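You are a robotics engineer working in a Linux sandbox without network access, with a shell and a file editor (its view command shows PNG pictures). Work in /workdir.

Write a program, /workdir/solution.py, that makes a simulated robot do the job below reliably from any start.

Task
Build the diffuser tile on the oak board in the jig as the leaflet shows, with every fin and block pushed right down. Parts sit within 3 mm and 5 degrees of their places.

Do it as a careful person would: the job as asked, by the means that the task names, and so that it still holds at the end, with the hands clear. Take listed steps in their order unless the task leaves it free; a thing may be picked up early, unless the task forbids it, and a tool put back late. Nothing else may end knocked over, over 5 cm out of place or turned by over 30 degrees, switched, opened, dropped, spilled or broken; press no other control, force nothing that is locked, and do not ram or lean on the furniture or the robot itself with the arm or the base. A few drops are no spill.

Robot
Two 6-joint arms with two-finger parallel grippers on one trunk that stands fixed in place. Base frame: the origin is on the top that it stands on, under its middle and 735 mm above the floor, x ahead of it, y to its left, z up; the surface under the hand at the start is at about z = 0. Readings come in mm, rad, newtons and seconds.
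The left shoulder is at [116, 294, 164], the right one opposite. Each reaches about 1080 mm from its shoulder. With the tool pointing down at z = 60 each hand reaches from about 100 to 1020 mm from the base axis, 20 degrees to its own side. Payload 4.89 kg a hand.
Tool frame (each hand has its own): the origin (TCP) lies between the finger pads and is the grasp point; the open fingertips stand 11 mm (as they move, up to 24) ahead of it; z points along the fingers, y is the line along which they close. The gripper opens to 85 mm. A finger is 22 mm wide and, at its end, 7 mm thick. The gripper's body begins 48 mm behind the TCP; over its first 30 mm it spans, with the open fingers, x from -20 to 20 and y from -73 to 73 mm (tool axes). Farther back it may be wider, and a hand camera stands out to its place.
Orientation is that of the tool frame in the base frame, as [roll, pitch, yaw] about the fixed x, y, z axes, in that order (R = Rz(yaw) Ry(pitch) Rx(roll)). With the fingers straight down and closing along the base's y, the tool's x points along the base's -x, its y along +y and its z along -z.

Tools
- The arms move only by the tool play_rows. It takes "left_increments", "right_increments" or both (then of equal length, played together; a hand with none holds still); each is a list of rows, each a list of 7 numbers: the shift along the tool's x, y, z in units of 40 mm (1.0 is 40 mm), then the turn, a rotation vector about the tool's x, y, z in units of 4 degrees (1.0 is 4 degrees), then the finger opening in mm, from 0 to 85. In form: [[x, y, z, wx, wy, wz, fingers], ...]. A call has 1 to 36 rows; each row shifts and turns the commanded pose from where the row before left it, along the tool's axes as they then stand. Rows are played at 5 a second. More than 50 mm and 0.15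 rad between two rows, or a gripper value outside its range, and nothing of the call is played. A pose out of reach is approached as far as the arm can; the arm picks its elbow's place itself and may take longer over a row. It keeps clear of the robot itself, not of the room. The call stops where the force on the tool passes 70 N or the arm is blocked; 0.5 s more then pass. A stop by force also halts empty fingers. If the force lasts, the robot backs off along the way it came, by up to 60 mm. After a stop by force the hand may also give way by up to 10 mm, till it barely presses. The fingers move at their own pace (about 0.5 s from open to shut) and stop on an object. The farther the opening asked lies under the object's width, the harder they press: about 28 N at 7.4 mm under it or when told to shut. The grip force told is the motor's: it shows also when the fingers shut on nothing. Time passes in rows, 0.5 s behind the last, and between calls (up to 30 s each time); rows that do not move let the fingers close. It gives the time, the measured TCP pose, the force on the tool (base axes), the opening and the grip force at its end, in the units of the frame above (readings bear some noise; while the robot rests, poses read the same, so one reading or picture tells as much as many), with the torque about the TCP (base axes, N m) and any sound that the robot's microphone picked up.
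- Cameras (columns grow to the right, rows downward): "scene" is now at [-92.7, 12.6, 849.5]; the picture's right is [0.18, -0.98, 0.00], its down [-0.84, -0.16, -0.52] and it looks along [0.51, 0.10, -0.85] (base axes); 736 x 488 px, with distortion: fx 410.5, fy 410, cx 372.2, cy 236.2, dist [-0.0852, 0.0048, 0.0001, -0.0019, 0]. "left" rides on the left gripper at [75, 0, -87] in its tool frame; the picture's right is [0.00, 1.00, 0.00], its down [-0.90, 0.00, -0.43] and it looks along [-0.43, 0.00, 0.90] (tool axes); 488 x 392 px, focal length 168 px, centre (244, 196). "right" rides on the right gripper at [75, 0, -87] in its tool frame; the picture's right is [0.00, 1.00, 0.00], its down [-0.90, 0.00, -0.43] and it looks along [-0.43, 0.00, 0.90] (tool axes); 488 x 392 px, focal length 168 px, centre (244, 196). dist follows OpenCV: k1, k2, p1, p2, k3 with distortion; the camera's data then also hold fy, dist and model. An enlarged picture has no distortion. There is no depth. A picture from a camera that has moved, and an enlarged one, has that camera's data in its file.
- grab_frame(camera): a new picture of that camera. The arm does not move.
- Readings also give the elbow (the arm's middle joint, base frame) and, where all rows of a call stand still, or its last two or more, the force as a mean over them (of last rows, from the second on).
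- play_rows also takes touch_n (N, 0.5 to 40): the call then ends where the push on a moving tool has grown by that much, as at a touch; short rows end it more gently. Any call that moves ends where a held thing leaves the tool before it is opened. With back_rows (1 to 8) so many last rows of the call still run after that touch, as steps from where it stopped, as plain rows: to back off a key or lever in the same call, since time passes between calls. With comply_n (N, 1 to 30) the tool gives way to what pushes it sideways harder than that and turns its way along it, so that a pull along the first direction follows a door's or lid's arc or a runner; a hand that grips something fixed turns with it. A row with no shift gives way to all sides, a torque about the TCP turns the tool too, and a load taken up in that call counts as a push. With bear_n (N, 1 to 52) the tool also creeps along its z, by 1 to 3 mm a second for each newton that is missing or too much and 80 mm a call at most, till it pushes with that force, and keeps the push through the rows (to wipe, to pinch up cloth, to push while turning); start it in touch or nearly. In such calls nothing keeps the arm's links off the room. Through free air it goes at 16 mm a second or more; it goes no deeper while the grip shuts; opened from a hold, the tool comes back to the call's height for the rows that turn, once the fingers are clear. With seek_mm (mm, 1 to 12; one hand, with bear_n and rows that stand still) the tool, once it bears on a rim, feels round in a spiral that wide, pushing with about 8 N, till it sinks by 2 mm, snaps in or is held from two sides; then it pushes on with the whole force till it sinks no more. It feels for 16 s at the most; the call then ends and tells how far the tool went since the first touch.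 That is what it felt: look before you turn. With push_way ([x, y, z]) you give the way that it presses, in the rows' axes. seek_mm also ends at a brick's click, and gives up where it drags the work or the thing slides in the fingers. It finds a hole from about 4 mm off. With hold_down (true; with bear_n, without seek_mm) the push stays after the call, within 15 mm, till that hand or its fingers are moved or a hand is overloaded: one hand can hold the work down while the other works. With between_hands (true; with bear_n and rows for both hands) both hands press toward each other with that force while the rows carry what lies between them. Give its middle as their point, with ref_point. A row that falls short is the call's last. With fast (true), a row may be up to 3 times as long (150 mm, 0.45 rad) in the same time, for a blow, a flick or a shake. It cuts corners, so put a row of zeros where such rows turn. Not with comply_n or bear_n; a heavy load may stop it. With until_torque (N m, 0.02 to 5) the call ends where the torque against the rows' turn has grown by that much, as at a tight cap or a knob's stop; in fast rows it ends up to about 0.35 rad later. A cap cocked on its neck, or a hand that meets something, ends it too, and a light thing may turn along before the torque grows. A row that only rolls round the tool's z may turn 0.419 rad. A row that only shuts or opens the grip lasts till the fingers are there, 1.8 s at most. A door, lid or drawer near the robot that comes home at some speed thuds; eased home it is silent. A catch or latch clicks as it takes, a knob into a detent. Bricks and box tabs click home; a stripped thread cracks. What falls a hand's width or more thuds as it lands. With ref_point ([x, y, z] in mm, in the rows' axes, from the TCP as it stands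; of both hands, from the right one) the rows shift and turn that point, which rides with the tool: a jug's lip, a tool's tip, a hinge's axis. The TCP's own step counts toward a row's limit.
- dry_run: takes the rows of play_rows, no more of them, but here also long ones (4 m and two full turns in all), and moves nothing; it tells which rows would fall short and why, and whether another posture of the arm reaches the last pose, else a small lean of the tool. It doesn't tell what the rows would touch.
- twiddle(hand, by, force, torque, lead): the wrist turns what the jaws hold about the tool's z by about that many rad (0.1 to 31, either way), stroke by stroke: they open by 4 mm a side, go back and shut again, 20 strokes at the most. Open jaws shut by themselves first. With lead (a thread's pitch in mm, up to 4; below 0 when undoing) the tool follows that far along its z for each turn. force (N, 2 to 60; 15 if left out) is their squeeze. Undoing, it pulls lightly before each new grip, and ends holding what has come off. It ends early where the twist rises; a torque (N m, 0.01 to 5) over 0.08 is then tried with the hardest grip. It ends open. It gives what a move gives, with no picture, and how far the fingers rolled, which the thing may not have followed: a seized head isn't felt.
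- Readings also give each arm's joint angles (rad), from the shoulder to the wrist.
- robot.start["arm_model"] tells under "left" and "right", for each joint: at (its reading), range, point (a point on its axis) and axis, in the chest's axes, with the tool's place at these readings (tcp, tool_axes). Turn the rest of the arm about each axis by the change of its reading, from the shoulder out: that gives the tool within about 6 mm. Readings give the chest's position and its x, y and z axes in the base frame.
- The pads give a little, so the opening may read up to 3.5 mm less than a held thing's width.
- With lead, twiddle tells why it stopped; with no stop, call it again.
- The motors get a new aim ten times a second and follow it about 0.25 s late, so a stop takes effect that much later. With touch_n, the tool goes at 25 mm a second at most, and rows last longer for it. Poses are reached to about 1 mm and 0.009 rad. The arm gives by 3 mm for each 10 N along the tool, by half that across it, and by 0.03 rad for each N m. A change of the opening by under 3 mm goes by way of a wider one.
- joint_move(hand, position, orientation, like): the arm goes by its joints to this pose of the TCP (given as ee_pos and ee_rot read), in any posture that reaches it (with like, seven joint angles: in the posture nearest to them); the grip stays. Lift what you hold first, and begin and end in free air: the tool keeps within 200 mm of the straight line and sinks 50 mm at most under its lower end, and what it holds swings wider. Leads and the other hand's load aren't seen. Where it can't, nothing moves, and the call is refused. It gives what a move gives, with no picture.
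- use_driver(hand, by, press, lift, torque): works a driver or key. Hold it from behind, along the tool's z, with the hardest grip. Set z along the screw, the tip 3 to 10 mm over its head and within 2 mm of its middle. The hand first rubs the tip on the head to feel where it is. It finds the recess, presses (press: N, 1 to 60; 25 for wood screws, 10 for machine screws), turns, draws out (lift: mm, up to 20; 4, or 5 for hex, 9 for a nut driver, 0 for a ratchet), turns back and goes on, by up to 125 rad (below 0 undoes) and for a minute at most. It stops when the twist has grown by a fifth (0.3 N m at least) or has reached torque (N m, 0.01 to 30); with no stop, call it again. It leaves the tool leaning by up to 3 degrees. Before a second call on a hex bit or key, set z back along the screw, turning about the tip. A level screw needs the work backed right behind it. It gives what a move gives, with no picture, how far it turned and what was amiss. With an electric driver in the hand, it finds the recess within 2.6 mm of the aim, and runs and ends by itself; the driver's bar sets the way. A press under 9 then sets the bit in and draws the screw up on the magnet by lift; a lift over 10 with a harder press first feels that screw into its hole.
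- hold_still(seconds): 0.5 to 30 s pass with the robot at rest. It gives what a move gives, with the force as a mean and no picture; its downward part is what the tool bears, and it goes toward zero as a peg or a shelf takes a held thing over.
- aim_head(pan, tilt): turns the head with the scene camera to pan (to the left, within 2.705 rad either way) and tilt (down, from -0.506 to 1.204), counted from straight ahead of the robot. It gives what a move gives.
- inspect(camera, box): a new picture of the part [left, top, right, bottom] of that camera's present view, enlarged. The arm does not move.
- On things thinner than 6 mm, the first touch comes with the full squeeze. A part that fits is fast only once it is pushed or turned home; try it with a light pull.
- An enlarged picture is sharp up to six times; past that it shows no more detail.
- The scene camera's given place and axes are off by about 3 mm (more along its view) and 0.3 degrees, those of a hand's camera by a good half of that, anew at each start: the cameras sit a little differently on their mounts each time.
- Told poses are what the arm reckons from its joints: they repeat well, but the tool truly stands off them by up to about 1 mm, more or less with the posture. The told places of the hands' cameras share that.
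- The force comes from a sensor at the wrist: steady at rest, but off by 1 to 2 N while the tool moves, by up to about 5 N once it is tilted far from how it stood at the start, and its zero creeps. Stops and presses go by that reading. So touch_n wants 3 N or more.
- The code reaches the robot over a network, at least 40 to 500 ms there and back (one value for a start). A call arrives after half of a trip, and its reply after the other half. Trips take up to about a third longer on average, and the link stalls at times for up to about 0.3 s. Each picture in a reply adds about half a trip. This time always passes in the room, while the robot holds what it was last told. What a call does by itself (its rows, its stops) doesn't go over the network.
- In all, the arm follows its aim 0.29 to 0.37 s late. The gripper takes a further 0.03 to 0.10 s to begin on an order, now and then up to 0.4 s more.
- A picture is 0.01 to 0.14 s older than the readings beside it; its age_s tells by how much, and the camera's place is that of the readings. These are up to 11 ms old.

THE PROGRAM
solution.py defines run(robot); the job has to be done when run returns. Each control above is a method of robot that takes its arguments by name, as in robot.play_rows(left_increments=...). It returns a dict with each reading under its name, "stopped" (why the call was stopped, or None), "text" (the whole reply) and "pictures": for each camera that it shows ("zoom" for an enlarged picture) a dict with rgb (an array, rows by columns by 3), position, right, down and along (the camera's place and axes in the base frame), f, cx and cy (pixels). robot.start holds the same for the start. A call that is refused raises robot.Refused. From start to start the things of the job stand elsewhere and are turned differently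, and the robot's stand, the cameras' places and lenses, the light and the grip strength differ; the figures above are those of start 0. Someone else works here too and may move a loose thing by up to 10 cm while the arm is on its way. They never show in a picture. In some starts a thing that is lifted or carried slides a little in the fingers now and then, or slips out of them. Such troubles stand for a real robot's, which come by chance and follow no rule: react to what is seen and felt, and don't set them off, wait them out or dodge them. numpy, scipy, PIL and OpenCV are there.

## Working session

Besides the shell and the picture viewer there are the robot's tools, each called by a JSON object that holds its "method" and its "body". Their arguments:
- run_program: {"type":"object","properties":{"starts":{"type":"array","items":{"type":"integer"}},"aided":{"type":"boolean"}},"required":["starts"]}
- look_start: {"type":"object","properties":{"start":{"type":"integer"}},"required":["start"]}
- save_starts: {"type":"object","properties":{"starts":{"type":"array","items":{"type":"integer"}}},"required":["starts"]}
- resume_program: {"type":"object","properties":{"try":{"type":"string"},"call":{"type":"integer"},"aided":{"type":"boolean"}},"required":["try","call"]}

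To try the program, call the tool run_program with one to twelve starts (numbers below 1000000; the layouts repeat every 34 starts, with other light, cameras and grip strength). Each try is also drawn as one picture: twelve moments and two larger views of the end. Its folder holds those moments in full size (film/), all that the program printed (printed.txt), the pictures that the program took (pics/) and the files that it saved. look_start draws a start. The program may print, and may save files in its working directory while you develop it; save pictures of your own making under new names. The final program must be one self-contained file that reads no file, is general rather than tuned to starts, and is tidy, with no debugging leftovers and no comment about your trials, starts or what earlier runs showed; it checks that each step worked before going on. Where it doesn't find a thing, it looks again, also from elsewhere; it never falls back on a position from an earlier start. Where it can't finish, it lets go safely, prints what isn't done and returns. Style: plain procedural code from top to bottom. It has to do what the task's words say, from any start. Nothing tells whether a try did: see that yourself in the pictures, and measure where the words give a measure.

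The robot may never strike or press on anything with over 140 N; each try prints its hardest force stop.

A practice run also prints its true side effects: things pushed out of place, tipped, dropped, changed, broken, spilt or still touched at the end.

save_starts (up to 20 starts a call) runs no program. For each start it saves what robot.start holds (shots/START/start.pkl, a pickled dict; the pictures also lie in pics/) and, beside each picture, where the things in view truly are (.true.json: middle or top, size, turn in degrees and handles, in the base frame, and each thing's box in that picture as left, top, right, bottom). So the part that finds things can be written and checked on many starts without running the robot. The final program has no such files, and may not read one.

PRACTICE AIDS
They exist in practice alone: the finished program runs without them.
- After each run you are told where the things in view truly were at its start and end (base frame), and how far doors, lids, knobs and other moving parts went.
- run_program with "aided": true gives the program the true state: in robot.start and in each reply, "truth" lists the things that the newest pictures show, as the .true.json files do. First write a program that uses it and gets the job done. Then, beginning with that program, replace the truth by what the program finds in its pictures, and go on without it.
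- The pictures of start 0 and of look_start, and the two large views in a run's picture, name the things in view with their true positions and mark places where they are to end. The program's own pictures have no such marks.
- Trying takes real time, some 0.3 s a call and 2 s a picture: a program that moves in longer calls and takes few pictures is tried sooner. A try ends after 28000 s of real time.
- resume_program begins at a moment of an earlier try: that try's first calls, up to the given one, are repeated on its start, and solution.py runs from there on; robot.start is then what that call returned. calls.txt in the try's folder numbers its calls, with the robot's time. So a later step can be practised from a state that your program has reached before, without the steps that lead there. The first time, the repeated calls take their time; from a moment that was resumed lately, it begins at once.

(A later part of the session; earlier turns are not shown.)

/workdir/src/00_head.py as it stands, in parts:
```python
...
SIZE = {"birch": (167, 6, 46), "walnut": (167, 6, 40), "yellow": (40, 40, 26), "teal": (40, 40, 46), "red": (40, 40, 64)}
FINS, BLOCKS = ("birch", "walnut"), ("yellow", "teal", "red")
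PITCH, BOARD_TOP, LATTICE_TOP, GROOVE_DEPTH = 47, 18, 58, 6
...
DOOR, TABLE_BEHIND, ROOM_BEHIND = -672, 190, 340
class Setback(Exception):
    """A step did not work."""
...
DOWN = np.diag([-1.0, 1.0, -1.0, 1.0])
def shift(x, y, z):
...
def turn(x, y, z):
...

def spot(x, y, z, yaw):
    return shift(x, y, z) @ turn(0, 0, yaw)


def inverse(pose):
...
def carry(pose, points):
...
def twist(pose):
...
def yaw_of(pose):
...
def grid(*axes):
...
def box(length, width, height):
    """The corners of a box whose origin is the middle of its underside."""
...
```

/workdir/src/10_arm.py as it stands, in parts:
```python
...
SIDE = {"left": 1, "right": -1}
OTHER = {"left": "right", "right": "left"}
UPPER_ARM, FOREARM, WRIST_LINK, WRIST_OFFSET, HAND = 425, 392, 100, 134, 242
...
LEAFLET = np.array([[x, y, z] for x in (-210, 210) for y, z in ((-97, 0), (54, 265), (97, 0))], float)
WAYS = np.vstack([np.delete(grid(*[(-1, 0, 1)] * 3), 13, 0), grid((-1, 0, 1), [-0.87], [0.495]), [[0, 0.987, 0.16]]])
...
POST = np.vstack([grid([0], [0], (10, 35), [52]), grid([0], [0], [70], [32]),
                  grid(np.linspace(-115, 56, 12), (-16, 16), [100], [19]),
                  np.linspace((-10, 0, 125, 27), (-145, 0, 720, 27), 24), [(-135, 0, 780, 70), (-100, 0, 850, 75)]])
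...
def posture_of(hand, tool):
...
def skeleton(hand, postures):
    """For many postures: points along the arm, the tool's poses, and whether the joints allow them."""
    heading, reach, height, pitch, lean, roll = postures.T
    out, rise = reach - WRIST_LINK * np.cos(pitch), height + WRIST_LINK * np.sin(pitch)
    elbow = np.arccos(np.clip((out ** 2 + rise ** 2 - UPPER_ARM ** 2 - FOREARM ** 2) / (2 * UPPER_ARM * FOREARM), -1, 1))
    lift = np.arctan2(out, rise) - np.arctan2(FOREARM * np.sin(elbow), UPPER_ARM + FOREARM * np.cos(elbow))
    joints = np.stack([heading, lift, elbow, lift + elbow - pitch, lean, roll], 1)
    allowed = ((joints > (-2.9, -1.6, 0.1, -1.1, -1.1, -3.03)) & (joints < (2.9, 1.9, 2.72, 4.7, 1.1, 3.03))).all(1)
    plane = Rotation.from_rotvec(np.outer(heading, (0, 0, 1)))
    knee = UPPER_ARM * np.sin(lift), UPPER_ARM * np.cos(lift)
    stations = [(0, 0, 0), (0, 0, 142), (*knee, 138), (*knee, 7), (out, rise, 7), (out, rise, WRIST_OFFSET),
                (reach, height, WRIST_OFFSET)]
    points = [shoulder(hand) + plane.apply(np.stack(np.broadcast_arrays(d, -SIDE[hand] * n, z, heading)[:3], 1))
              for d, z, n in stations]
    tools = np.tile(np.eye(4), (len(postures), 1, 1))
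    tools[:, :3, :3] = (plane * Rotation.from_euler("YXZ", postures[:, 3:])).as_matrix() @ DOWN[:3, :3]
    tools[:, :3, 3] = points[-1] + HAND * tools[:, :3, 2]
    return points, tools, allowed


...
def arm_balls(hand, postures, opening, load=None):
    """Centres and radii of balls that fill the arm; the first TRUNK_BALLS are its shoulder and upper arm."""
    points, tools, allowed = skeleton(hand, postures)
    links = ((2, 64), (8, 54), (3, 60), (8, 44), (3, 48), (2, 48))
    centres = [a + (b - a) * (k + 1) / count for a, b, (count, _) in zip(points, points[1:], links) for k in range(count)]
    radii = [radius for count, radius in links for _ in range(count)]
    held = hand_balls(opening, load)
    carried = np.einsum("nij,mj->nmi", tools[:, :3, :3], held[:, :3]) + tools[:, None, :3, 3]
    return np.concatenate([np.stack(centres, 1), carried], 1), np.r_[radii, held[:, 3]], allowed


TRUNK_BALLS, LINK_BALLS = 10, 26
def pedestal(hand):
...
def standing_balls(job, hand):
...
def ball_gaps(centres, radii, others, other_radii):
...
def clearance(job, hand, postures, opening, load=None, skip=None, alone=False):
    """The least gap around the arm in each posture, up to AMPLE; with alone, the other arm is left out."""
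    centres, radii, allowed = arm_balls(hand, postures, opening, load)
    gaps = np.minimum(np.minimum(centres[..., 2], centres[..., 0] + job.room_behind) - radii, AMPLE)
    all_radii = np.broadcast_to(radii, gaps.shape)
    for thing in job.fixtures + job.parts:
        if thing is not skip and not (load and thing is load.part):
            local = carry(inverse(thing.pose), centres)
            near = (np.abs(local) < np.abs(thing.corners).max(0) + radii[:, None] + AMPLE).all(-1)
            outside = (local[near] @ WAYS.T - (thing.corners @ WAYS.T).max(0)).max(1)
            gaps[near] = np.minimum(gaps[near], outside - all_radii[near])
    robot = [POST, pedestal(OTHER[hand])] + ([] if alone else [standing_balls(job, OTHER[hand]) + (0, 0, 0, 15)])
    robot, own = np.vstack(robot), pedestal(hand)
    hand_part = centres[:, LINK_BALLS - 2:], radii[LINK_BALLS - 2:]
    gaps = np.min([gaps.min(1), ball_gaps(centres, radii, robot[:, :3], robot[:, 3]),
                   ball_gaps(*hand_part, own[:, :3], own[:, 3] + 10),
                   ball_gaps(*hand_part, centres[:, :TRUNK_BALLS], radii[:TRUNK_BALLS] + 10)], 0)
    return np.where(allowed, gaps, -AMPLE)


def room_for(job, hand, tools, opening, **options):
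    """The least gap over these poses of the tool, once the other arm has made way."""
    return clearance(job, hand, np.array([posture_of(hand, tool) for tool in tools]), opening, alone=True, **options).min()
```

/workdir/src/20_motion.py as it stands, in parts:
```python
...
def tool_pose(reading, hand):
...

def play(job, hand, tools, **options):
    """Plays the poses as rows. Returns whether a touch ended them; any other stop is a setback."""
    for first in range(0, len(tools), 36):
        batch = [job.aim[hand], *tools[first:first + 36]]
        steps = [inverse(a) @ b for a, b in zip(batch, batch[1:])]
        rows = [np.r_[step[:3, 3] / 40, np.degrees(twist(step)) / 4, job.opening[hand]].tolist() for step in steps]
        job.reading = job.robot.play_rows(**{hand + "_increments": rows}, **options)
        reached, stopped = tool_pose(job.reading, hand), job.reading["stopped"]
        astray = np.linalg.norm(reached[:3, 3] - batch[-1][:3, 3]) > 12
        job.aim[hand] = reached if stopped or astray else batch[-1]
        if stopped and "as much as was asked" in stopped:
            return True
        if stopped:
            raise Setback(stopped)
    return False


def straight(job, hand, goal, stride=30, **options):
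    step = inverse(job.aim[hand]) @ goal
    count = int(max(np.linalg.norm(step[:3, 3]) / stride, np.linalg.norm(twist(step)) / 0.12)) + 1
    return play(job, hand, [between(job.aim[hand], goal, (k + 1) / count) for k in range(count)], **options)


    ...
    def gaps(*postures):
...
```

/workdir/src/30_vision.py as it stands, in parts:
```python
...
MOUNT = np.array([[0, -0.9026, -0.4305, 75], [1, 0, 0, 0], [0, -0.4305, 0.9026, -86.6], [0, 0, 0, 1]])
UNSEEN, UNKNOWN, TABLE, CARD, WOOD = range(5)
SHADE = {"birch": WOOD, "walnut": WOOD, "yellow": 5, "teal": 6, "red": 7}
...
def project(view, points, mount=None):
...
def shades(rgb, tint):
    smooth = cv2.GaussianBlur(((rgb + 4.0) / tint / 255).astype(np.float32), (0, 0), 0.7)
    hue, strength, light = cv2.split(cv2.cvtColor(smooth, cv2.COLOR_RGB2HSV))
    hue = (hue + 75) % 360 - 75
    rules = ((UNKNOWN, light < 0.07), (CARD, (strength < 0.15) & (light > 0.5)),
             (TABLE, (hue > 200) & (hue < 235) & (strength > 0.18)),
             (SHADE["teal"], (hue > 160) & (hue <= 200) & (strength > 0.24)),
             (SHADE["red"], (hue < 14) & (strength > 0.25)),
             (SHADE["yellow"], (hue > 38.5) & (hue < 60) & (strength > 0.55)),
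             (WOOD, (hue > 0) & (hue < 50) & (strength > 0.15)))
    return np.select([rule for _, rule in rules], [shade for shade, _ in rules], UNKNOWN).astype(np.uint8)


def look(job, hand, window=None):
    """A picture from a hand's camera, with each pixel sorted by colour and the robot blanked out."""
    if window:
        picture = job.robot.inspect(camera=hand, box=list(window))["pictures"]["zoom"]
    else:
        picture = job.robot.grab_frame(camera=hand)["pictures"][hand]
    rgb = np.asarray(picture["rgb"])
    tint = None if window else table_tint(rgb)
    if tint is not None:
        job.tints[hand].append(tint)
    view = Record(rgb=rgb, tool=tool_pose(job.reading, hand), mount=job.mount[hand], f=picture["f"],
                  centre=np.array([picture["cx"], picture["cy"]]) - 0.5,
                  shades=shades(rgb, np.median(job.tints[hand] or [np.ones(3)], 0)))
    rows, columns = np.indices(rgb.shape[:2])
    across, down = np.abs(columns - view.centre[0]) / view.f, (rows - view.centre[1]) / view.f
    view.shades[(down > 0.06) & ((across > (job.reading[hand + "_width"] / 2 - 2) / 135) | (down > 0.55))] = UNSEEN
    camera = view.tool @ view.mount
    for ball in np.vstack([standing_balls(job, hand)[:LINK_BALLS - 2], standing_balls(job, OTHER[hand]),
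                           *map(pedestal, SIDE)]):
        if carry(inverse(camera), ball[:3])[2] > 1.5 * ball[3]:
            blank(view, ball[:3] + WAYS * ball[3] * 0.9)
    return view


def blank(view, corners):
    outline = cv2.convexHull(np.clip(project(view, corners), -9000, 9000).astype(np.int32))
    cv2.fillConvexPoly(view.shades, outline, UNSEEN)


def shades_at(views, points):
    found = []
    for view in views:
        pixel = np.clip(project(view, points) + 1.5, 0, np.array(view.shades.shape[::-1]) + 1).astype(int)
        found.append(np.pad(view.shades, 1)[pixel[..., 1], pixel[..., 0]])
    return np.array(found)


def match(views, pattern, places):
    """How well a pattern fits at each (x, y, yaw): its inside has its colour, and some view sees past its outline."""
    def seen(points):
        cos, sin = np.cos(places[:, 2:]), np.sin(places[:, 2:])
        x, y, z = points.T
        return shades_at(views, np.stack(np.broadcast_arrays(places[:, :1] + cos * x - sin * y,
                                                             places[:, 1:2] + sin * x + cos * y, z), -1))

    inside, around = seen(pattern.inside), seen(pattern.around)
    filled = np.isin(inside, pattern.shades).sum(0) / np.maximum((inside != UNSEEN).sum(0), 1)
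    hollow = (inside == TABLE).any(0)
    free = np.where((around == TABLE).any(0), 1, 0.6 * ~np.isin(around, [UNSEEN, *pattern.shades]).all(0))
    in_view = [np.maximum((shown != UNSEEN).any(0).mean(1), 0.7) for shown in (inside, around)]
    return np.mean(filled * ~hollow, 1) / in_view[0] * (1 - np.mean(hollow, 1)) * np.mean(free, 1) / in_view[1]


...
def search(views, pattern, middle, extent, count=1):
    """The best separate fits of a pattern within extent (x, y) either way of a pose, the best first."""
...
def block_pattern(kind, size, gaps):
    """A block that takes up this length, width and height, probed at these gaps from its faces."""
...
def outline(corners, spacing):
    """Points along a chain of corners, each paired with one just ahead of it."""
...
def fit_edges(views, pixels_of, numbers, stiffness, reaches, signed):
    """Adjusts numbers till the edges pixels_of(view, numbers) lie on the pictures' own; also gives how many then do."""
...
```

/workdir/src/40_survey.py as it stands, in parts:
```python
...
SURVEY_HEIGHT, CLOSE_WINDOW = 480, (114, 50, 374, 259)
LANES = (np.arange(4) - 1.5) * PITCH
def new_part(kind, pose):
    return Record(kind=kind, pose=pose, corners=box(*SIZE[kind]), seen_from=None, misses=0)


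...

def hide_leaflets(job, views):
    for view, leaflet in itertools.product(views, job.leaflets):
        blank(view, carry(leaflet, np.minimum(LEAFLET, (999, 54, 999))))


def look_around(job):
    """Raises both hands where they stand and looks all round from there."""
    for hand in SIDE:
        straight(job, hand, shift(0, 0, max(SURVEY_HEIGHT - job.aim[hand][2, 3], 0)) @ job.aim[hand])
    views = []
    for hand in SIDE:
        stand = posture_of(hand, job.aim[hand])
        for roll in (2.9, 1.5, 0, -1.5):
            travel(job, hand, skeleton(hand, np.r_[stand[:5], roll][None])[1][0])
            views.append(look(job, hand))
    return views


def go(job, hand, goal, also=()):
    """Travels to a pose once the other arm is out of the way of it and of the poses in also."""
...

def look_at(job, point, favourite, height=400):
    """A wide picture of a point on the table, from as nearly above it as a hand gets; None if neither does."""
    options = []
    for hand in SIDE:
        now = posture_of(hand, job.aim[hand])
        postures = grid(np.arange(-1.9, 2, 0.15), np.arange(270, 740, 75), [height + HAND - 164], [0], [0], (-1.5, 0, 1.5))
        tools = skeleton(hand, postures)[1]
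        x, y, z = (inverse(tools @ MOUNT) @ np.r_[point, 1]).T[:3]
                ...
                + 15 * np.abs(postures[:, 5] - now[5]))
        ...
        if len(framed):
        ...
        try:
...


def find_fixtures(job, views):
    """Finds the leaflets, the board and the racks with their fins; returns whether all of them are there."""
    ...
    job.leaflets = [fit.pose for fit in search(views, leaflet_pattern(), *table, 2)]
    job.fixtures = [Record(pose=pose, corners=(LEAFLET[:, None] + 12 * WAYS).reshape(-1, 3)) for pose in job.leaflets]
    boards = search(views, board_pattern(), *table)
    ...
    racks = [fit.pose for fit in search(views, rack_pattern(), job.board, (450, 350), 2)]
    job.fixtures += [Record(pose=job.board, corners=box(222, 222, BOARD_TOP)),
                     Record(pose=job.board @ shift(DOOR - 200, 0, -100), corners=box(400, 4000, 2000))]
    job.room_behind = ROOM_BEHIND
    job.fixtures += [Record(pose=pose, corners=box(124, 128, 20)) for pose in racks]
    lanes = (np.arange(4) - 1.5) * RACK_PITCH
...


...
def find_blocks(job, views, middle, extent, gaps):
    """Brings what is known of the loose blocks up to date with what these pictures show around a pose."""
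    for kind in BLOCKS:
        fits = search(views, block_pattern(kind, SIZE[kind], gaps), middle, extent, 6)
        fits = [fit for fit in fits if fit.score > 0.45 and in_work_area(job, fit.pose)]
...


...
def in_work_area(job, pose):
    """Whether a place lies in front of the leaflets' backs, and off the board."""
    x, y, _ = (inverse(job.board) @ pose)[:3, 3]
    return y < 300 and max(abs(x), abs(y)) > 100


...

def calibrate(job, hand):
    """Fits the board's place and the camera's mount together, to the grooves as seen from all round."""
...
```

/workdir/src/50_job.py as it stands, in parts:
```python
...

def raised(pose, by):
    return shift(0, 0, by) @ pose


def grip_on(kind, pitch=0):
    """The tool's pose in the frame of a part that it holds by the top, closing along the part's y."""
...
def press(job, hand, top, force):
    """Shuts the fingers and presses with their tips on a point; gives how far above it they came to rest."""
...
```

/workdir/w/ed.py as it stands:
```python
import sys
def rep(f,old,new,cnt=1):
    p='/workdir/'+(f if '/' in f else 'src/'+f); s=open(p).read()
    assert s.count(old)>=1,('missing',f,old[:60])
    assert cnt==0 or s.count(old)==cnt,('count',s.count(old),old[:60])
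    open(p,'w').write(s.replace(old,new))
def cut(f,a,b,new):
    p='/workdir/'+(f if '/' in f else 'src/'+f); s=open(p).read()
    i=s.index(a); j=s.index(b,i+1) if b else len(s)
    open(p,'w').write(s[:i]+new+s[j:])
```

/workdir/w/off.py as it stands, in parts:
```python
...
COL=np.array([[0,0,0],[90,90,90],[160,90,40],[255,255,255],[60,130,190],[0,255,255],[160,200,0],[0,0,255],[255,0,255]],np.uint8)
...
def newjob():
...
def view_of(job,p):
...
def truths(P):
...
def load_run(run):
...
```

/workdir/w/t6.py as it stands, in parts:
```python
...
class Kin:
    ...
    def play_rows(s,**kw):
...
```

View /workdir/w/a.png

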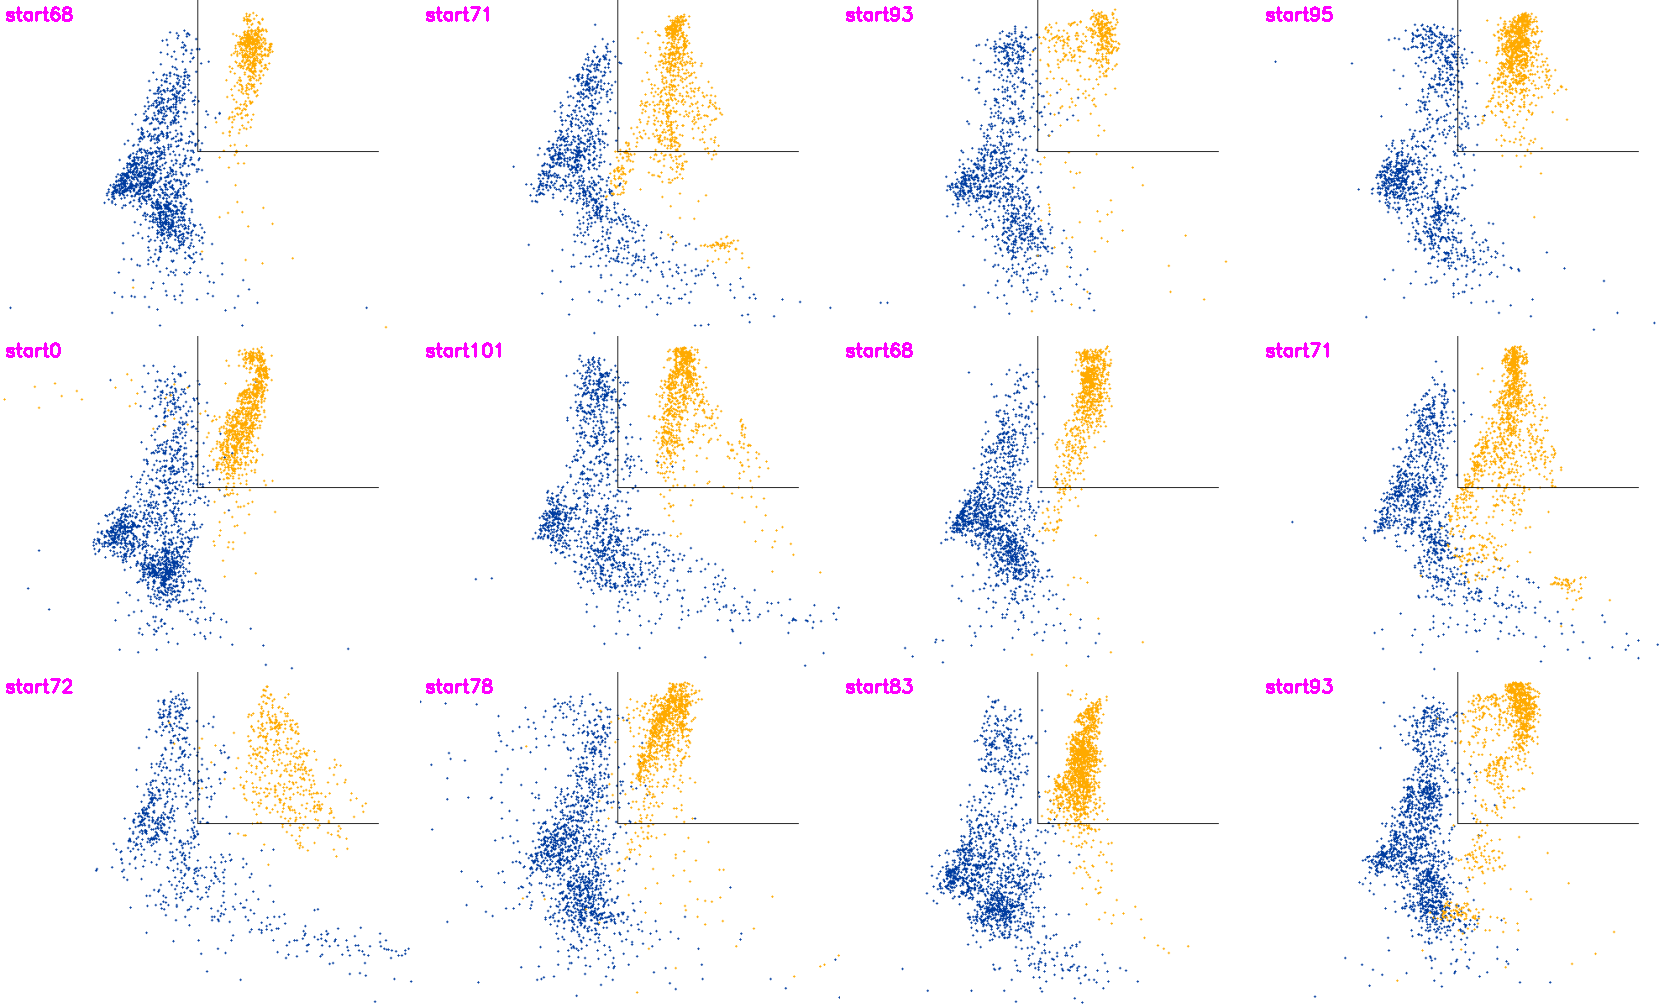

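```bash
cd /workdir && cp -r src w/src_014 && cat > w/e1.py <<'E'
from ed import *
# ---- arm
rep('10_arm.py','''    """For many postures: points along the arm, the tool's poses, and whether the joints allow them."""''',
 '''    """For many postures: points along the arm, the tool's poses, and the angle that the tightest joint has to spare."""''')
rep('10_arm.py','''    allowed = ((joints > (-2.9, -1.6, 0.1, -1.1, -1.1, -3.03)) & (joints < (2.9, 1.9, 2.72, 4.7, 1.1, 3.03))).all(1)
''','''    spare = np.minimum(joints - (-2.9, -1.6, 0.22, -1.1, -1.1, -3.04), (2.9, 1.9, 2.72, 4.7, 1.1, 3.04) - joints).min(1)
''')
rep('10_arm.py','return points, tools, allowed','return points, tools, spare')
rep('10_arm.py','points, tools, allowed = skeleton','points, tools, spare = skeleton')
rep('10_arm.py','np.r_[radii, held[:, 3]], allowed','np.r_[radii, held[:, 3]], spare')
rep('10_arm.py','centres, radii, allowed = arm_balls','centres, radii, spare = arm_balls')
rep('10_arm.py','robot = [POST, pedestal(OTHER[hand])] +','robot = [POST, pedestal(OTHER[hand]) + (0, 0, 0, 22)] +')
cut('10_arm.py','    gaps = np.min([gaps.min(1)','def room_for','''    return np.min([gaps.min(1), 250 * spare, ball_gaps(centres, radii, robot[:, :3], robot[:, 3]),
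                   ball_gaps(*hand_part, own[:, :3], own[:, 3] + 10),
                   ball_gaps(*hand_part, centres[:, :TRUNK_BALLS], radii[:TRUNK_BALLS] + 10)], 0)


''')
# ---- head
rep('00_head.py','''def spot(x, y, z, yaw):''','''def raised(pose, by):
    return shift(0, 0, by) @ pose


def spot(x, y, z, yaw):''')
# ---- motion
cut('20_motion.py','def play(job','def straight','''def play(job, hand, tools, **options):
    """Plays the poses as rows. Returns whether a touch ended them; any other stop is a setback, as is a lost load."""
    for first in range(0, len(tools), 36):
        batch = [job.aim[hand], *tools[first:first + 36]]
        steps = [inverse(a) @ b for a, b in zip(batch, batch[1:])]
        rows = [np.r_[step[:3, 3] / 40, np.degrees(twist(step)) / 4, job.opening[hand]].tolist() for step in steps]
        job.reading = job.robot.play_rows(**{hand + "_increments": rows}, **options)
        reached, stopped, load = tool_pose(job.reading, hand), job.reading["stopped"], job.load[hand]
        astray = np.linalg.norm(reached[:3, 3] - batch[-1][:3, 3]) > 12
        job.aim[hand] = reached if stopped or astray or "bear_n" in options else batch[-1]
        if load and job.reading[hand + "_width"] < load.size[1] - 4:
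            load.part.pose, load.part.lost, job.load[hand] = reached @ load.pose, True, None
            raise Setback(f"the {load.part.kind} part slipped out of the fingers")
        if stopped and ("as much as was asked" in stopped or "seek_mm" in options):
            return True
        if stopped:
            raise Setback(stopped)
    return False


''')
# ---- vision
rep('30_vision.py','''(WOOD, (hue > 0) & (hue < 50) & (strength > 0.15)))''','''(WOOD, (hue > 0) & (hue < 62) & (strength > 0.15)))''')
cut('30_vision.py','def blank(view','def shades_at','''def silhouettes(view, bodies):
    """Marks the pixels that any of these convex bodies, each given by its corners, takes up."""
    marks = np.zeros(view.shades.shape, np.uint8)
    for corners in bodies:
        cv2.fillConvexPoly(marks, cv2.convexHull(np.clip(project(view, corners), -9000, 9000).astype(np.int32)), 1)
    return marks > 0


def swollen(thing, margin):
    return carry(thing.pose, (thing.corners[:, None] + margin * WAYS).reshape(-1, 3))


''')
cut('30_vision.py','    camera = view.tool @ view.mount\n','    return view','''    balls = np.vstack([standing_balls(job, hand)[:LINK_BALLS - 2], standing_balls(job, OTHER[hand]), *map(pedestal, SIDE)])
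    balls = balls[carry(inverse(view.tool @ view.mount), balls[:, :3])[:, 2] > 1.5 * balls[:, 3]]
    view.shades[silhouettes(view, [ball[:3] + WAYS * ball[3] * 0.9 for ball in balls])] = UNSEEN
''')
# ---- survey
rep('40_survey.py','seen_from=None, misses=0)','seen_from=None, lost=False, misses=0)')
cut('40_survey.py','def hide_leaflets','def look_around','''def hide_leaflets(job, views):
    for view in views:
        view.shades[silhouettes(view, [carry(leaflet, np.minimum(LEAFLET, (999, 54, 999))) for leaflet in job.leaflets])] = UNSEEN


def wood_as_yellow(job, view):
    """The view with whatever has the colour of wood, but lies away from all wooden things, taken for glaring yellow."""
    wooden = silhouettes(view, [swollen(thing, 5) for thing in job.fixtures + job.parts if thing.kind in ("board", "rack", *FINS)])
    return Record(**{**vars(view), "shades": np.where((view.shades == WOOD) & ~wooden, SHADE["yellow"], view.shades)})


''')
rep('40_survey.py','''job.fixtures = [Record(pose=pose, corners=(LEAFLET[:, None] + 12 * WAYS).reshape(-1, 3)) for pose in job.leaflets]''',
'''job.fixtures = [Record(kind="leaflet", pose=pose, corners=(LEAFLET[:, None] + 12 * WAYS).reshape(-1, 3))
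                    for pose in job.leaflets]''')
rep('40_survey.py','[Record(pose=job.board, corners','[Record(kind="board", pose=job.board, corners')
rep('40_survey.py','Record(pose=job.board @ shift(DOOR','Record(kind="door", pose=job.board @ shift(DOOR')
rep('40_survey.py','[Record(pose=pose, corners=box(124','[Record(kind="rack", pose=pose, corners=box(124')
rep('40_survey.py','''    for kind in BLOCKS:
        fits = search(views, block''','''    views = [wood_as_yellow(job, view) for view in views]
    for kind in BLOCKS:
        fits = search(views, block''')
rep('40_survey.py','''    return y < 300 and max(abs(x), abs(y)) > 100''','''    return -420 < y < 300 and abs(x) < 660 and max(abs(x), abs(y)) > 100''')
rep('40_survey.py','''    """Whether a place lies in front of the leaflets' backs, and off the board."""''','''    """Whether a place lies on the table in front of the leaflets' backs, and off the board."""''')
cut('40_survey.py','def look_at(job','def find_fixtures','''def look_at(job, point, favourite, height=400, aside=(0, 0), window=None):
    """A picture of a point, with the camera as nearly above it, or that far aside, as a hand gets; None if neither does."""
    options = []
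    for hand in SIDE:
        now = posture_of(hand, job.aim[hand])
        postures = grid(np.arange(-1.9, 2, 0.1), np.arange(270, 860, 45), [height + HAND - 164], [0], [0], np.arange(-3, 4) * 0.8)
        cameras = skeleton(hand, postures)[1] @ MOUNT
        x, y, z = (inverse(cameras) @ np.r_[point, 1]).T[:3]
        cost = (np.linalg.norm(cameras[:, :2, 3] - point[:2] - aside, axis=1) + 150 * np.abs(y / z + 0.5)
                + 250 * (hand != favourite) + 10 * np.abs(postures[:, 5] - now[5]))
        framed = np.flatnonzero((np.abs(x) < (0.5 if window else 0.9) * z) & (y < -0.15 * z) & (y > -0.9 * z))
        framed = framed[np.argsort(cost[framed])][:200]
        if len(framed):
            options += [(cost[k], hand, cameras[k]) for k in framed[clearance(job, hand, postures[framed], 85, alone=True) > 20]]
    for _, hand, camera in sorted(options, key=lambda option: option[0])[:4]:
        try:
            job.opening[hand] = 85
            go(job, hand, camera @ inverse(MOUNT))
        except Setback:
            continue
        return look(job, hand, window)
    return None


''')
cut('40_survey.py','def calibrate',None,'''def calibrate(job, hand, height):
    """Fits the board's place and the camera's mount together, to the grooves as seen from all round; says if that worked."""
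    tools = [job.board @ shift(0, 0, height) @ DOWN @ turn(0, 0, k * np.pi / 4) for k in range(8)]
    tools = sorted((tool for tool in tools if room_for(job, hand, [tool], 85) > 10), key=lambda tool: posture_of(hand, tool)[5])
    if len(tools) < 3:
        return False
    views = []
    for tool in [tools[k] for k in np.linspace(0, len(tools) - 1, min(4, len(tools))).round().astype(int)]:
        go(job, hand, tool)
        views.append(look(job, hand, CLOSE_WINDOW))
    grooves = np.vstack([outline([(x, y + side, BOARD_TOP) for x, side in ((-84, -3.45), (84, -3.45), (84, 3.45), (-84, 3.45),
                                                                           (-84, -3.45))], 11) for y in LANES])

    def poses(numbers):
        mount = shift(*MOUNT[:3, 3] + numbers[4:7]) @ turn(*numbers[7:] / 200, 0) @ shift(*-MOUNT[:3, 3]) @ MOUNT
        return job.board @ spot(*numbers[:3], numbers[3] / 100), mount

    def pixels_of(view, numbers):
        board, mount = poses(numbers)
        return project(view, carry(board, grooves), mount)

    numbers, share = fit_edges(views, pixels_of, np.zeros(9), np.r_[0, 0, 0.5, 0, [0.2] * 5], (16, 12, 8, 5, 3, 3), True)
    if share < 0.5:
        return False
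    board, job.mount[hand] = poses(numbers)
    job.boards[hand] = raised(board, np.clip(press(job, hand, board @ shift(0, 0, BOARD_TOP), 12), -2, 2))
    straight(job, hand, raised(job.aim[hand], 80))
    return True
''')
E
cd w && python3 e1.py && cat > t18.py <<'E'
from off import *
import re
for run in [r.split('/')[-1] for r in sorted(glob.glob('../runs/01[34]_*'))]:
    P=load_run(run); S=list(itertools.takewhile(lambda p:not p['window'],P)); TR=truths(S)
    job=newjob(); V=[view_of(job,p) for p in S]; ok=find_fixtures(job,V); hide_leaflets(job,V)
    V2=[wood_as_yellow(job,v) for v in V]; o=[]
    for k in BLOCKS:
        o.append(k)
        for q in search(V2,block_pattern(k,SIZE[k],(4,7)),job.board,(780,480),5):
            if not in_work_area(job,q.pose): continue
            T=q.pose; c=[t for t in TR if k in t['name']]
            t=min(c,key=lambda t:np.hypot(*(t['centre'][:2]-T[:2,3])))
            o.append((float(round(q.score,2)),round(np.hypot(*(t['centre'][:2]-T[:2,3]))),round((np.degrees(yaw_of(T))-t['yaw']+45)%90-45)))
    print(run,ok,*o)
E
time python3 t18.py
```

```text
013_start68 True yellow (0.95, 4, 5) (0.93, 699, -16) (0.86, 2, -2) teal (0.69, 4, -7) (0.47, 2, -6) (0.36, 4, -4) red (0.9, 2, 2) (0.87, 3, -17) (0.64, 1, 11)
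013_start71 True yellow (0.93, 2, -7) (0.92, 2, 16) (0.9, 3, -9) teal (0.7, 2, -8) (0.54, 1, -7) (0.46, 1, -4) (0.3, 846, 8) red (0.82, 1, 34) (0.75, 0, 10) (0.75, 2, -5)
013_start93 True yellow (0.89, 769, -2) (0.59, 6, -8) teal (0.8, 1, -4) (0.53, 1, -4) (0.49, 1, 15) red (0.81, 2, -6) (0.63, 2, 5) (0.5, 10, 7)
013_start95 True yellow (0.99, 763, 10) (0.91, 2, -8) (0.89, 2, -8) teal (0.94, 4, 2) (0.92, 3, -12) (0.84, 3, 4) (0.44, 325, -11) (0.36, 335, -29) red (0.98, 1, -1) (0.85, 3, -1) (0.85, 2, 21)
014_start0 True yellow (0.96, 696, -23) (0.95, 3, -2) (0.88, 1, -7) teal (0.77, 1, 8) (0.77, 2, 10) (0.62, 3, 1) (0.39, 370, 28) red (0.95, 2, -10) (0.9, 1, 5) (0.79, 5, 3)
014_start101 True yellow (0.98, 1, 3) (0.9, 3, -8) (0.87, 4, 2) teal (0.92, 1, -4) (0.92, 2, -9) (0.8, 2, -3) (0.36, 330, -19) (0.29, 325, 4) red (0.89, 2, 5) (0.87, 2, 4) (0.84, 1, -13)
014_start68 True yellow (0.95, 4, 6) (0.94, 696, -12) (0.87, 6, 0) teal (0.71, 4, 6) (0.53, 5, 2) (0.41, 5, 10) red (0.9, 2, 3) (0.87, 2, -22) (0.68, 3, 16)
014_start71 True yellow (0.93, 1, -6) (0.93, 2, 7) (0.91, 3, -5) teal (0.74, 4, 0) (0.51, 2, 2) (0.45, 4, 9) red (0.84, 1, 42) (0.73, 3, -4) (0.71, 2, -3)
014_start72 True yellow (0.98, 2, 8) (0.95, 2, 0) (0.9, 875, 39) (0.42, 364, -20) teal (1.0, 4, 14) (0.84, 3, -7) (0.56, 815, 8) (0.31, 821, 0) red (0.93, 3, 8) (0.79, 1, 7) (0.64, 1, 1)
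014_start78 True yellow (0.94, 789, -11) teal (0.65, 0, 10) (0.61, 2, -8) (0.56, 2, -8) red (0.93, 2, -4) (0.74, 2, 9)
014_start83 True yellow (0.96, 0, 3) (0.96, 736, 30) (0.93, 3, -7) teal (0.73, 1, -7) (0.69, 2, 0) (0.68, 3, 5) (0.35, 408, 4) red (0.93, 1, -4) (0.9, 3, 13) (0.84, 0, -1)
014_start93 True yellow (0.91, 768, -5) (0.64, 7, -14) teal (0.8, 3, -4) (0.52, 3, -3) (0.44, 3, -9) red (0.88, 2, -2) (0.67, 2, 5) (0.55, 8, -4)
real	2m0.245s
user	2m0.080s
sys	0m0.288s
```

```bash
cd /workdir/w && cat > t19.py <<'E'
from off import *
ims=[]
for run,kind in (('014_start78','yellow'),('013_start68','teal'),('013_start93','yellow')):
    P=load_run(run); S=list(itertools.takewhile(lambda p:not p['window'],P)); TR=truths(P)
    job=newjob(); V=[view_of(job,p) for p in S]; ok=find_fixtures(job,V); hide_leaflets(job,V)
    V=[wood_as_yellow(job,v) for v in V]
    ts=[t for t in TR if kind in t['name'] and t['centre'][2]<25][:3]
    print(run,[t['centre'] for t in ts],job.board[:2,3])
    for t in ts:
        n=0
        for k,v in enumerate(V):
            u=project(v,np.array(t['centre'])).round().astype(int)
            if 5<u[0]<483 and 5<u[1]<387 and n<4 and (v.shades[u[1],u[0]]!=UNSEEN or u[1]<200):
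                a=np.pad(v.rgb[:,:,::-1],((30,30),(30,30),(0,0)))[u[1]:u[1]+60,u[0]:u[0]+60]; b=COL[np.pad(v.shades,30)[u[1]:u[1]+60,u[0]:u[0]+60]]
                ims.append((f'{run[9:]} {t["centre"][0]:.0f}/{k}',cv2.resize(np.hstack([a,b]),None,fx=3,fy=3,interpolation=cv2.INTER_NEAREST))); n+=1
res=[]
for k,im in ims: cv2.putText(im,k,(3,14),0,0.5,(255,0,255),1); res.append(im)
while len(res)%4: res.append(res[0]*0)
cv2.imwrite('a.png',np.vstack([np.hstack(res[i:i+4]) for i in range(0,len(res),4)]))
E
time python3 t19.py
```

```text
014_start78 [[67.0, -284.0, 13.0], [44.0, -103.0, 13.0], [88.0, -137.0, 13.0]] [ 471.5 -176. ]
013_start68 [[221.0, 59.0, 23.0], [140.0, -23.0, 23.0], [202.0, 150.0, 23.0]] [530.   77.2]
013_start93 [[88.0, -294.0, 13.0], [69.0, -117.0, 13.0]] [ 468.2 -174.4]
real	0m23.923s
user	0m23.837s
sys	0m0.171s
```

View /workdir/w/a.png

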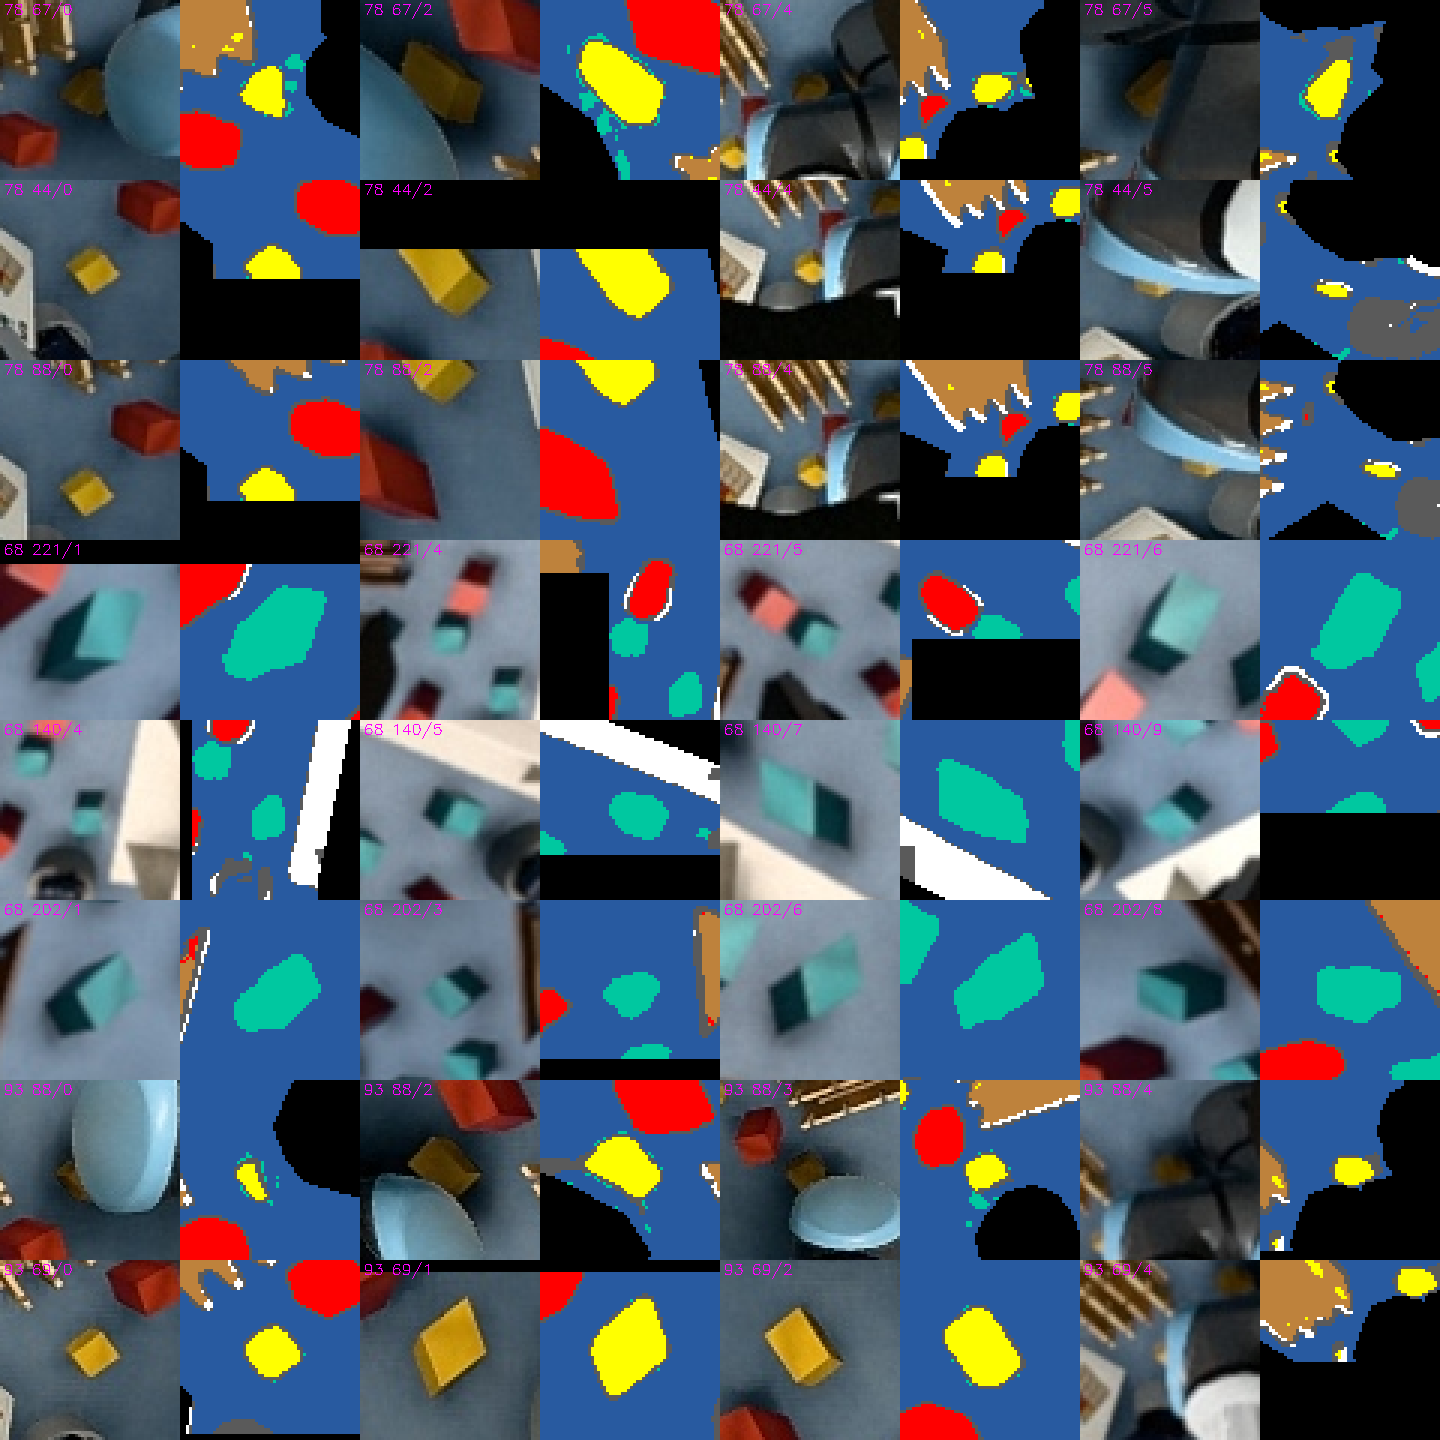

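```bash
cd /workdir/w && cat > e2.py <<'E'
from ed import *
rep('30_vision.py','ball[3] * 0.9 for','ball[3] * 1.3 for')
rep('30_vision.py','hollow = (inside == TABLE).any(0)','hollow = (inside == TABLE).sum(0) > 0.27 * (inside != UNSEEN).sum(0)')
E
python3 e2.py; time python3 t18.py; sed -i 's/^for s in (34.*/for s in (34,37,38,43,55,59,61):/; s/^        for q in L\[:2\]: blank.*/        v.shades[silhouettes(v,[carry(q.pose,LEAFLET) for q in L[:2]])]=UNSEEN/' t5.py; python3 t5.py | grep -v yellow
```

```text
013_start68 True yellow (0.95, 4, 6) (0.92, 699, -16) (0.86, 2, -2) teal (0.87, 7, 8) (0.8, 2, -3) (0.72, 3, 1) red (0.91, 2, 0) (0.87, 3, -17) (0.72, 2, -21)
013_start71 True yellow (0.92, 1, -3) (0.91, 1, -2) (0.9, 1, -11) teal (0.89, 4, 1) (0.77, 3, -2) (0.75, 1, 4) red (0.83, 0, 28) (0.82, 0, -9) (0.79, 3, -5)
013_start93 True yellow (0.9, 768, -22) (0.89, 1, 10) (0.76, 6, 24) teal (0.94, 2, 0) (0.8, 2, 1) (0.69, 3, -4) red (0.82, 2, 2) (0.76, 4, -44) (0.76, 5, 7)
013_start95 True yellow (0.99, 763, 10) (0.91, 2, -8) (0.89, 2, -8) teal (1.0, 3, -3) (0.99, 3, -12) (0.98, 1, -6) (0.31, 292, -40) red (0.98, 1, -1) (0.93, 2, -1) (0.85, 2, 21)
014_start0 True yellow (0.96, 695, -25) (0.95, 3, -2) (0.88, 1, -7) (0.37, 1029, 33) teal (0.93, 4, 1) (0.9, 2, 11) (0.87, 1, 4) red (0.95, 2, -10) (0.9, 1, 5) (0.79, 4, 3)
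014_start101 True yellow (0.98, 1, 3) (0.9, 3, -8) (0.87, 2, 7) (0.35, 270, 23) teal (0.99, 2, -3) (0.99, 3, -15) (0.98, 3, -4) (0.29, 332, -41) red (0.91, 2, 4) (0.89, 2, 6) (0.85, 1, -15)
014_start68 True yellow (0.95, 4, 6) (0.94, 697, -19) (0.88, 2, -1) teal (0.86, 5, 11) (0.8, 3, -17) (0.77, 2, 9) red (0.9, 3, -1) (0.87, 3, -19) (0.75, 1, -6)
014_start71 True yellow (0.93, 2, 7) (0.92, 2, -10) (0.91, 1, 3) teal (0.9, 4, 0) (0.79, 2, 3) (0.76, 4, 11) red (0.82, 0, 30) (0.81, 0, -7) (0.75, 2, -7)
014_start72 True yellow (0.98, 2, 8) (0.95, 2, 0) (0.9, 875, 39) (0.42, 364, -20) teal (1.0, 4, 14) (0.96, 2, -4) (0.68, 4, -12) (0.56, 815, 8) (0.34, 225, 5) red (0.93, 3, 8) (0.79, 1, 6) (0.64, 1, 4)
014_start78 True yellow (0.94, 1, 9) (0.94, 786, -11) (0.92, 1, -17) teal (0.92, 2, -3) (0.86, 2, 12) (0.85, 2, 5) red (0.98, 2, 2) (0.93, 2, 0) (0.87, 2, 4)
014_start83 True yellow (0.96, 0, 3) (0.96, 736, 30) (0.93, 3, -7) teal (0.95, 2, -4) (0.89, 3, 2) (0.87, 3, 7) red (0.93, 1, -4) (0.9, 3, 13) (0.84, 1, 1)
014_start93 True yellow (0.95, 2, 9) (0.91, 2, -9) (0.91, 768, -6) teal (0.98, 1, 5) (0.78, 4, -21) (0.67, 3, 13) red (0.95, 1, 3) (0.88, 3, 4) (0.79, 0, 1)
34 leaf [(0.79, 833, -140, 178), (0.62, 190, -160, -1)] 1.8
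  board [(1.0, 532, 76, 0)] racks [(1.0, 750, 128, 155), (0.88, 335, 208, 98)]
37 leaf [(0.77, 568, -300, 90), (0.75, 579, 294, -81), (0.29, 507, -703, -179)] 2.2
  board [(0.98, 327, 31, 0)] racks [(0.97, 324, 265, 70), (0.87, 276, -179, 19)]
38 leaf [(0.9, 579, 243, -77), (0.7, 564, -298, 91), (0.4, 783, -565, -14)] 1.9
  board [(1.0, 327, 33, 0)] racks [(0.88, 248, 253, 98), (0.85, 304, -173, 171)]
43 leaf [(0.88, 571, 307, -79), (0.76, 570, -301, 90)] 1.4
  board [(1.0, 326, 29, 90)] racks [(0.98, 309, 227, 98), (0.83, 301, -175, 170)]
55 leaf [(0.83, 568, 387, -92), (0.8, 564, -204, 90)] 1.9
  board [(1.0, 326, 131, 0)] racks [(1.0, 237, 345, 85), (0.86, 226, -80, 173)]
59 leaf [(0.69, 804, 64, 178), (0.62, 314, 50, -5), (0.25, 77, -843, -153)] 1.5
  board [(1.0, 469, -173, 0)] racks [(1.0, 246, -188, 164), (0.93, 667, -281, 101)]
61 leaf [(0.73, 666, -168, -177), (0.69, 194, -167, 0), (0.26, 1104, 648, -155)] 2.0
  board [(1.0, 530, 74, 90)] racks [(1.0, 788, 144, 14), (0.95, 316, 168, 84)]
real	2m28.872s
user	2m27.449s
sys	0m0.342s
```

```bash
cd /workdir
grep -n "^def " src/40_survey.py src/30_vision.py | cut -c1-110; grep -n "hollow =" src/30_vision.py; grep -rn "seek" w/exp1.py runs/*/printed.txt | head -5
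```

```text
src/40_survey.py:7:def new_part(kind, pose):
src/40_survey.py:11:def without(things, thing):
src/40_survey.py:15:def hide_leaflets(job, views):
src/40_survey.py:20:def wood_as_yellow(job, view):
src/40_survey.py:26:def look_around(job):
src/40_survey.py:39:def go(job, hand, goal, also=()):
src/40_survey.py:46:def look_at(job, point, favourite, height=400, aside=(0, 0), window=None):
src/40_survey.py:70:def find_fixtures(job, views):
src/40_survey.py:92:def brightness(views, points):
src/40_survey.py:100:def find_blocks(job, views, middle, extent, gaps):
src/40_survey.py:114:def find_fin(view, kind, guess):
src/40_survey.py:133:def in_work_area(job, pose):
src/40_survey.py:139:def survey(job):
src/40_survey.py:158:def calibrate(job, hand, height):
src/30_vision.py:9:def project(view, points, mount=None):
src/30_vision.py:14:def table_tint(rgb):
src/30_vision.py:21:def shades(rgb, tint):
src/30_vision.py:34:def look(job, hand, window=None):
src/30_vision.py:56:def silhouettes(view, bodies):
src/30_vision.py:64:def swollen(thing, margin):
src/30_vision.py:68:def shades_at(views, points):
src/30_vision.py:76:def match(views, pattern, places):
src/30_vision.py:92:def refine(views, pattern, place):
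src/30_vision.py:102:def search(views, pattern, middle, extent, count=1):
src/30_vision.py:123:def ring(length, width, height, count):
src/30_vision.py:130:def leaflet_pattern():
src/30_vision.py:141:def board_pattern():
src/30_vision.py:147:def rack_pattern():
src/30_vision.py:156:def block_pattern(kind, size, gaps):
src/30_vision.py:165:def fin_pattern(top):
src/30_vision.py:173:def outline(corners, spacing):
src/30_vision.py:182:def nearest_edges(view, pairs, reach, signed):
src/30_vision.py:201:def fit_edges(views, pixels_of, numbers, stiffness, reaches, signed):
86:    hollow = (inside == TABLE).sum(0) > 0.27 * (inside != UNSEEN).sum(0)
```

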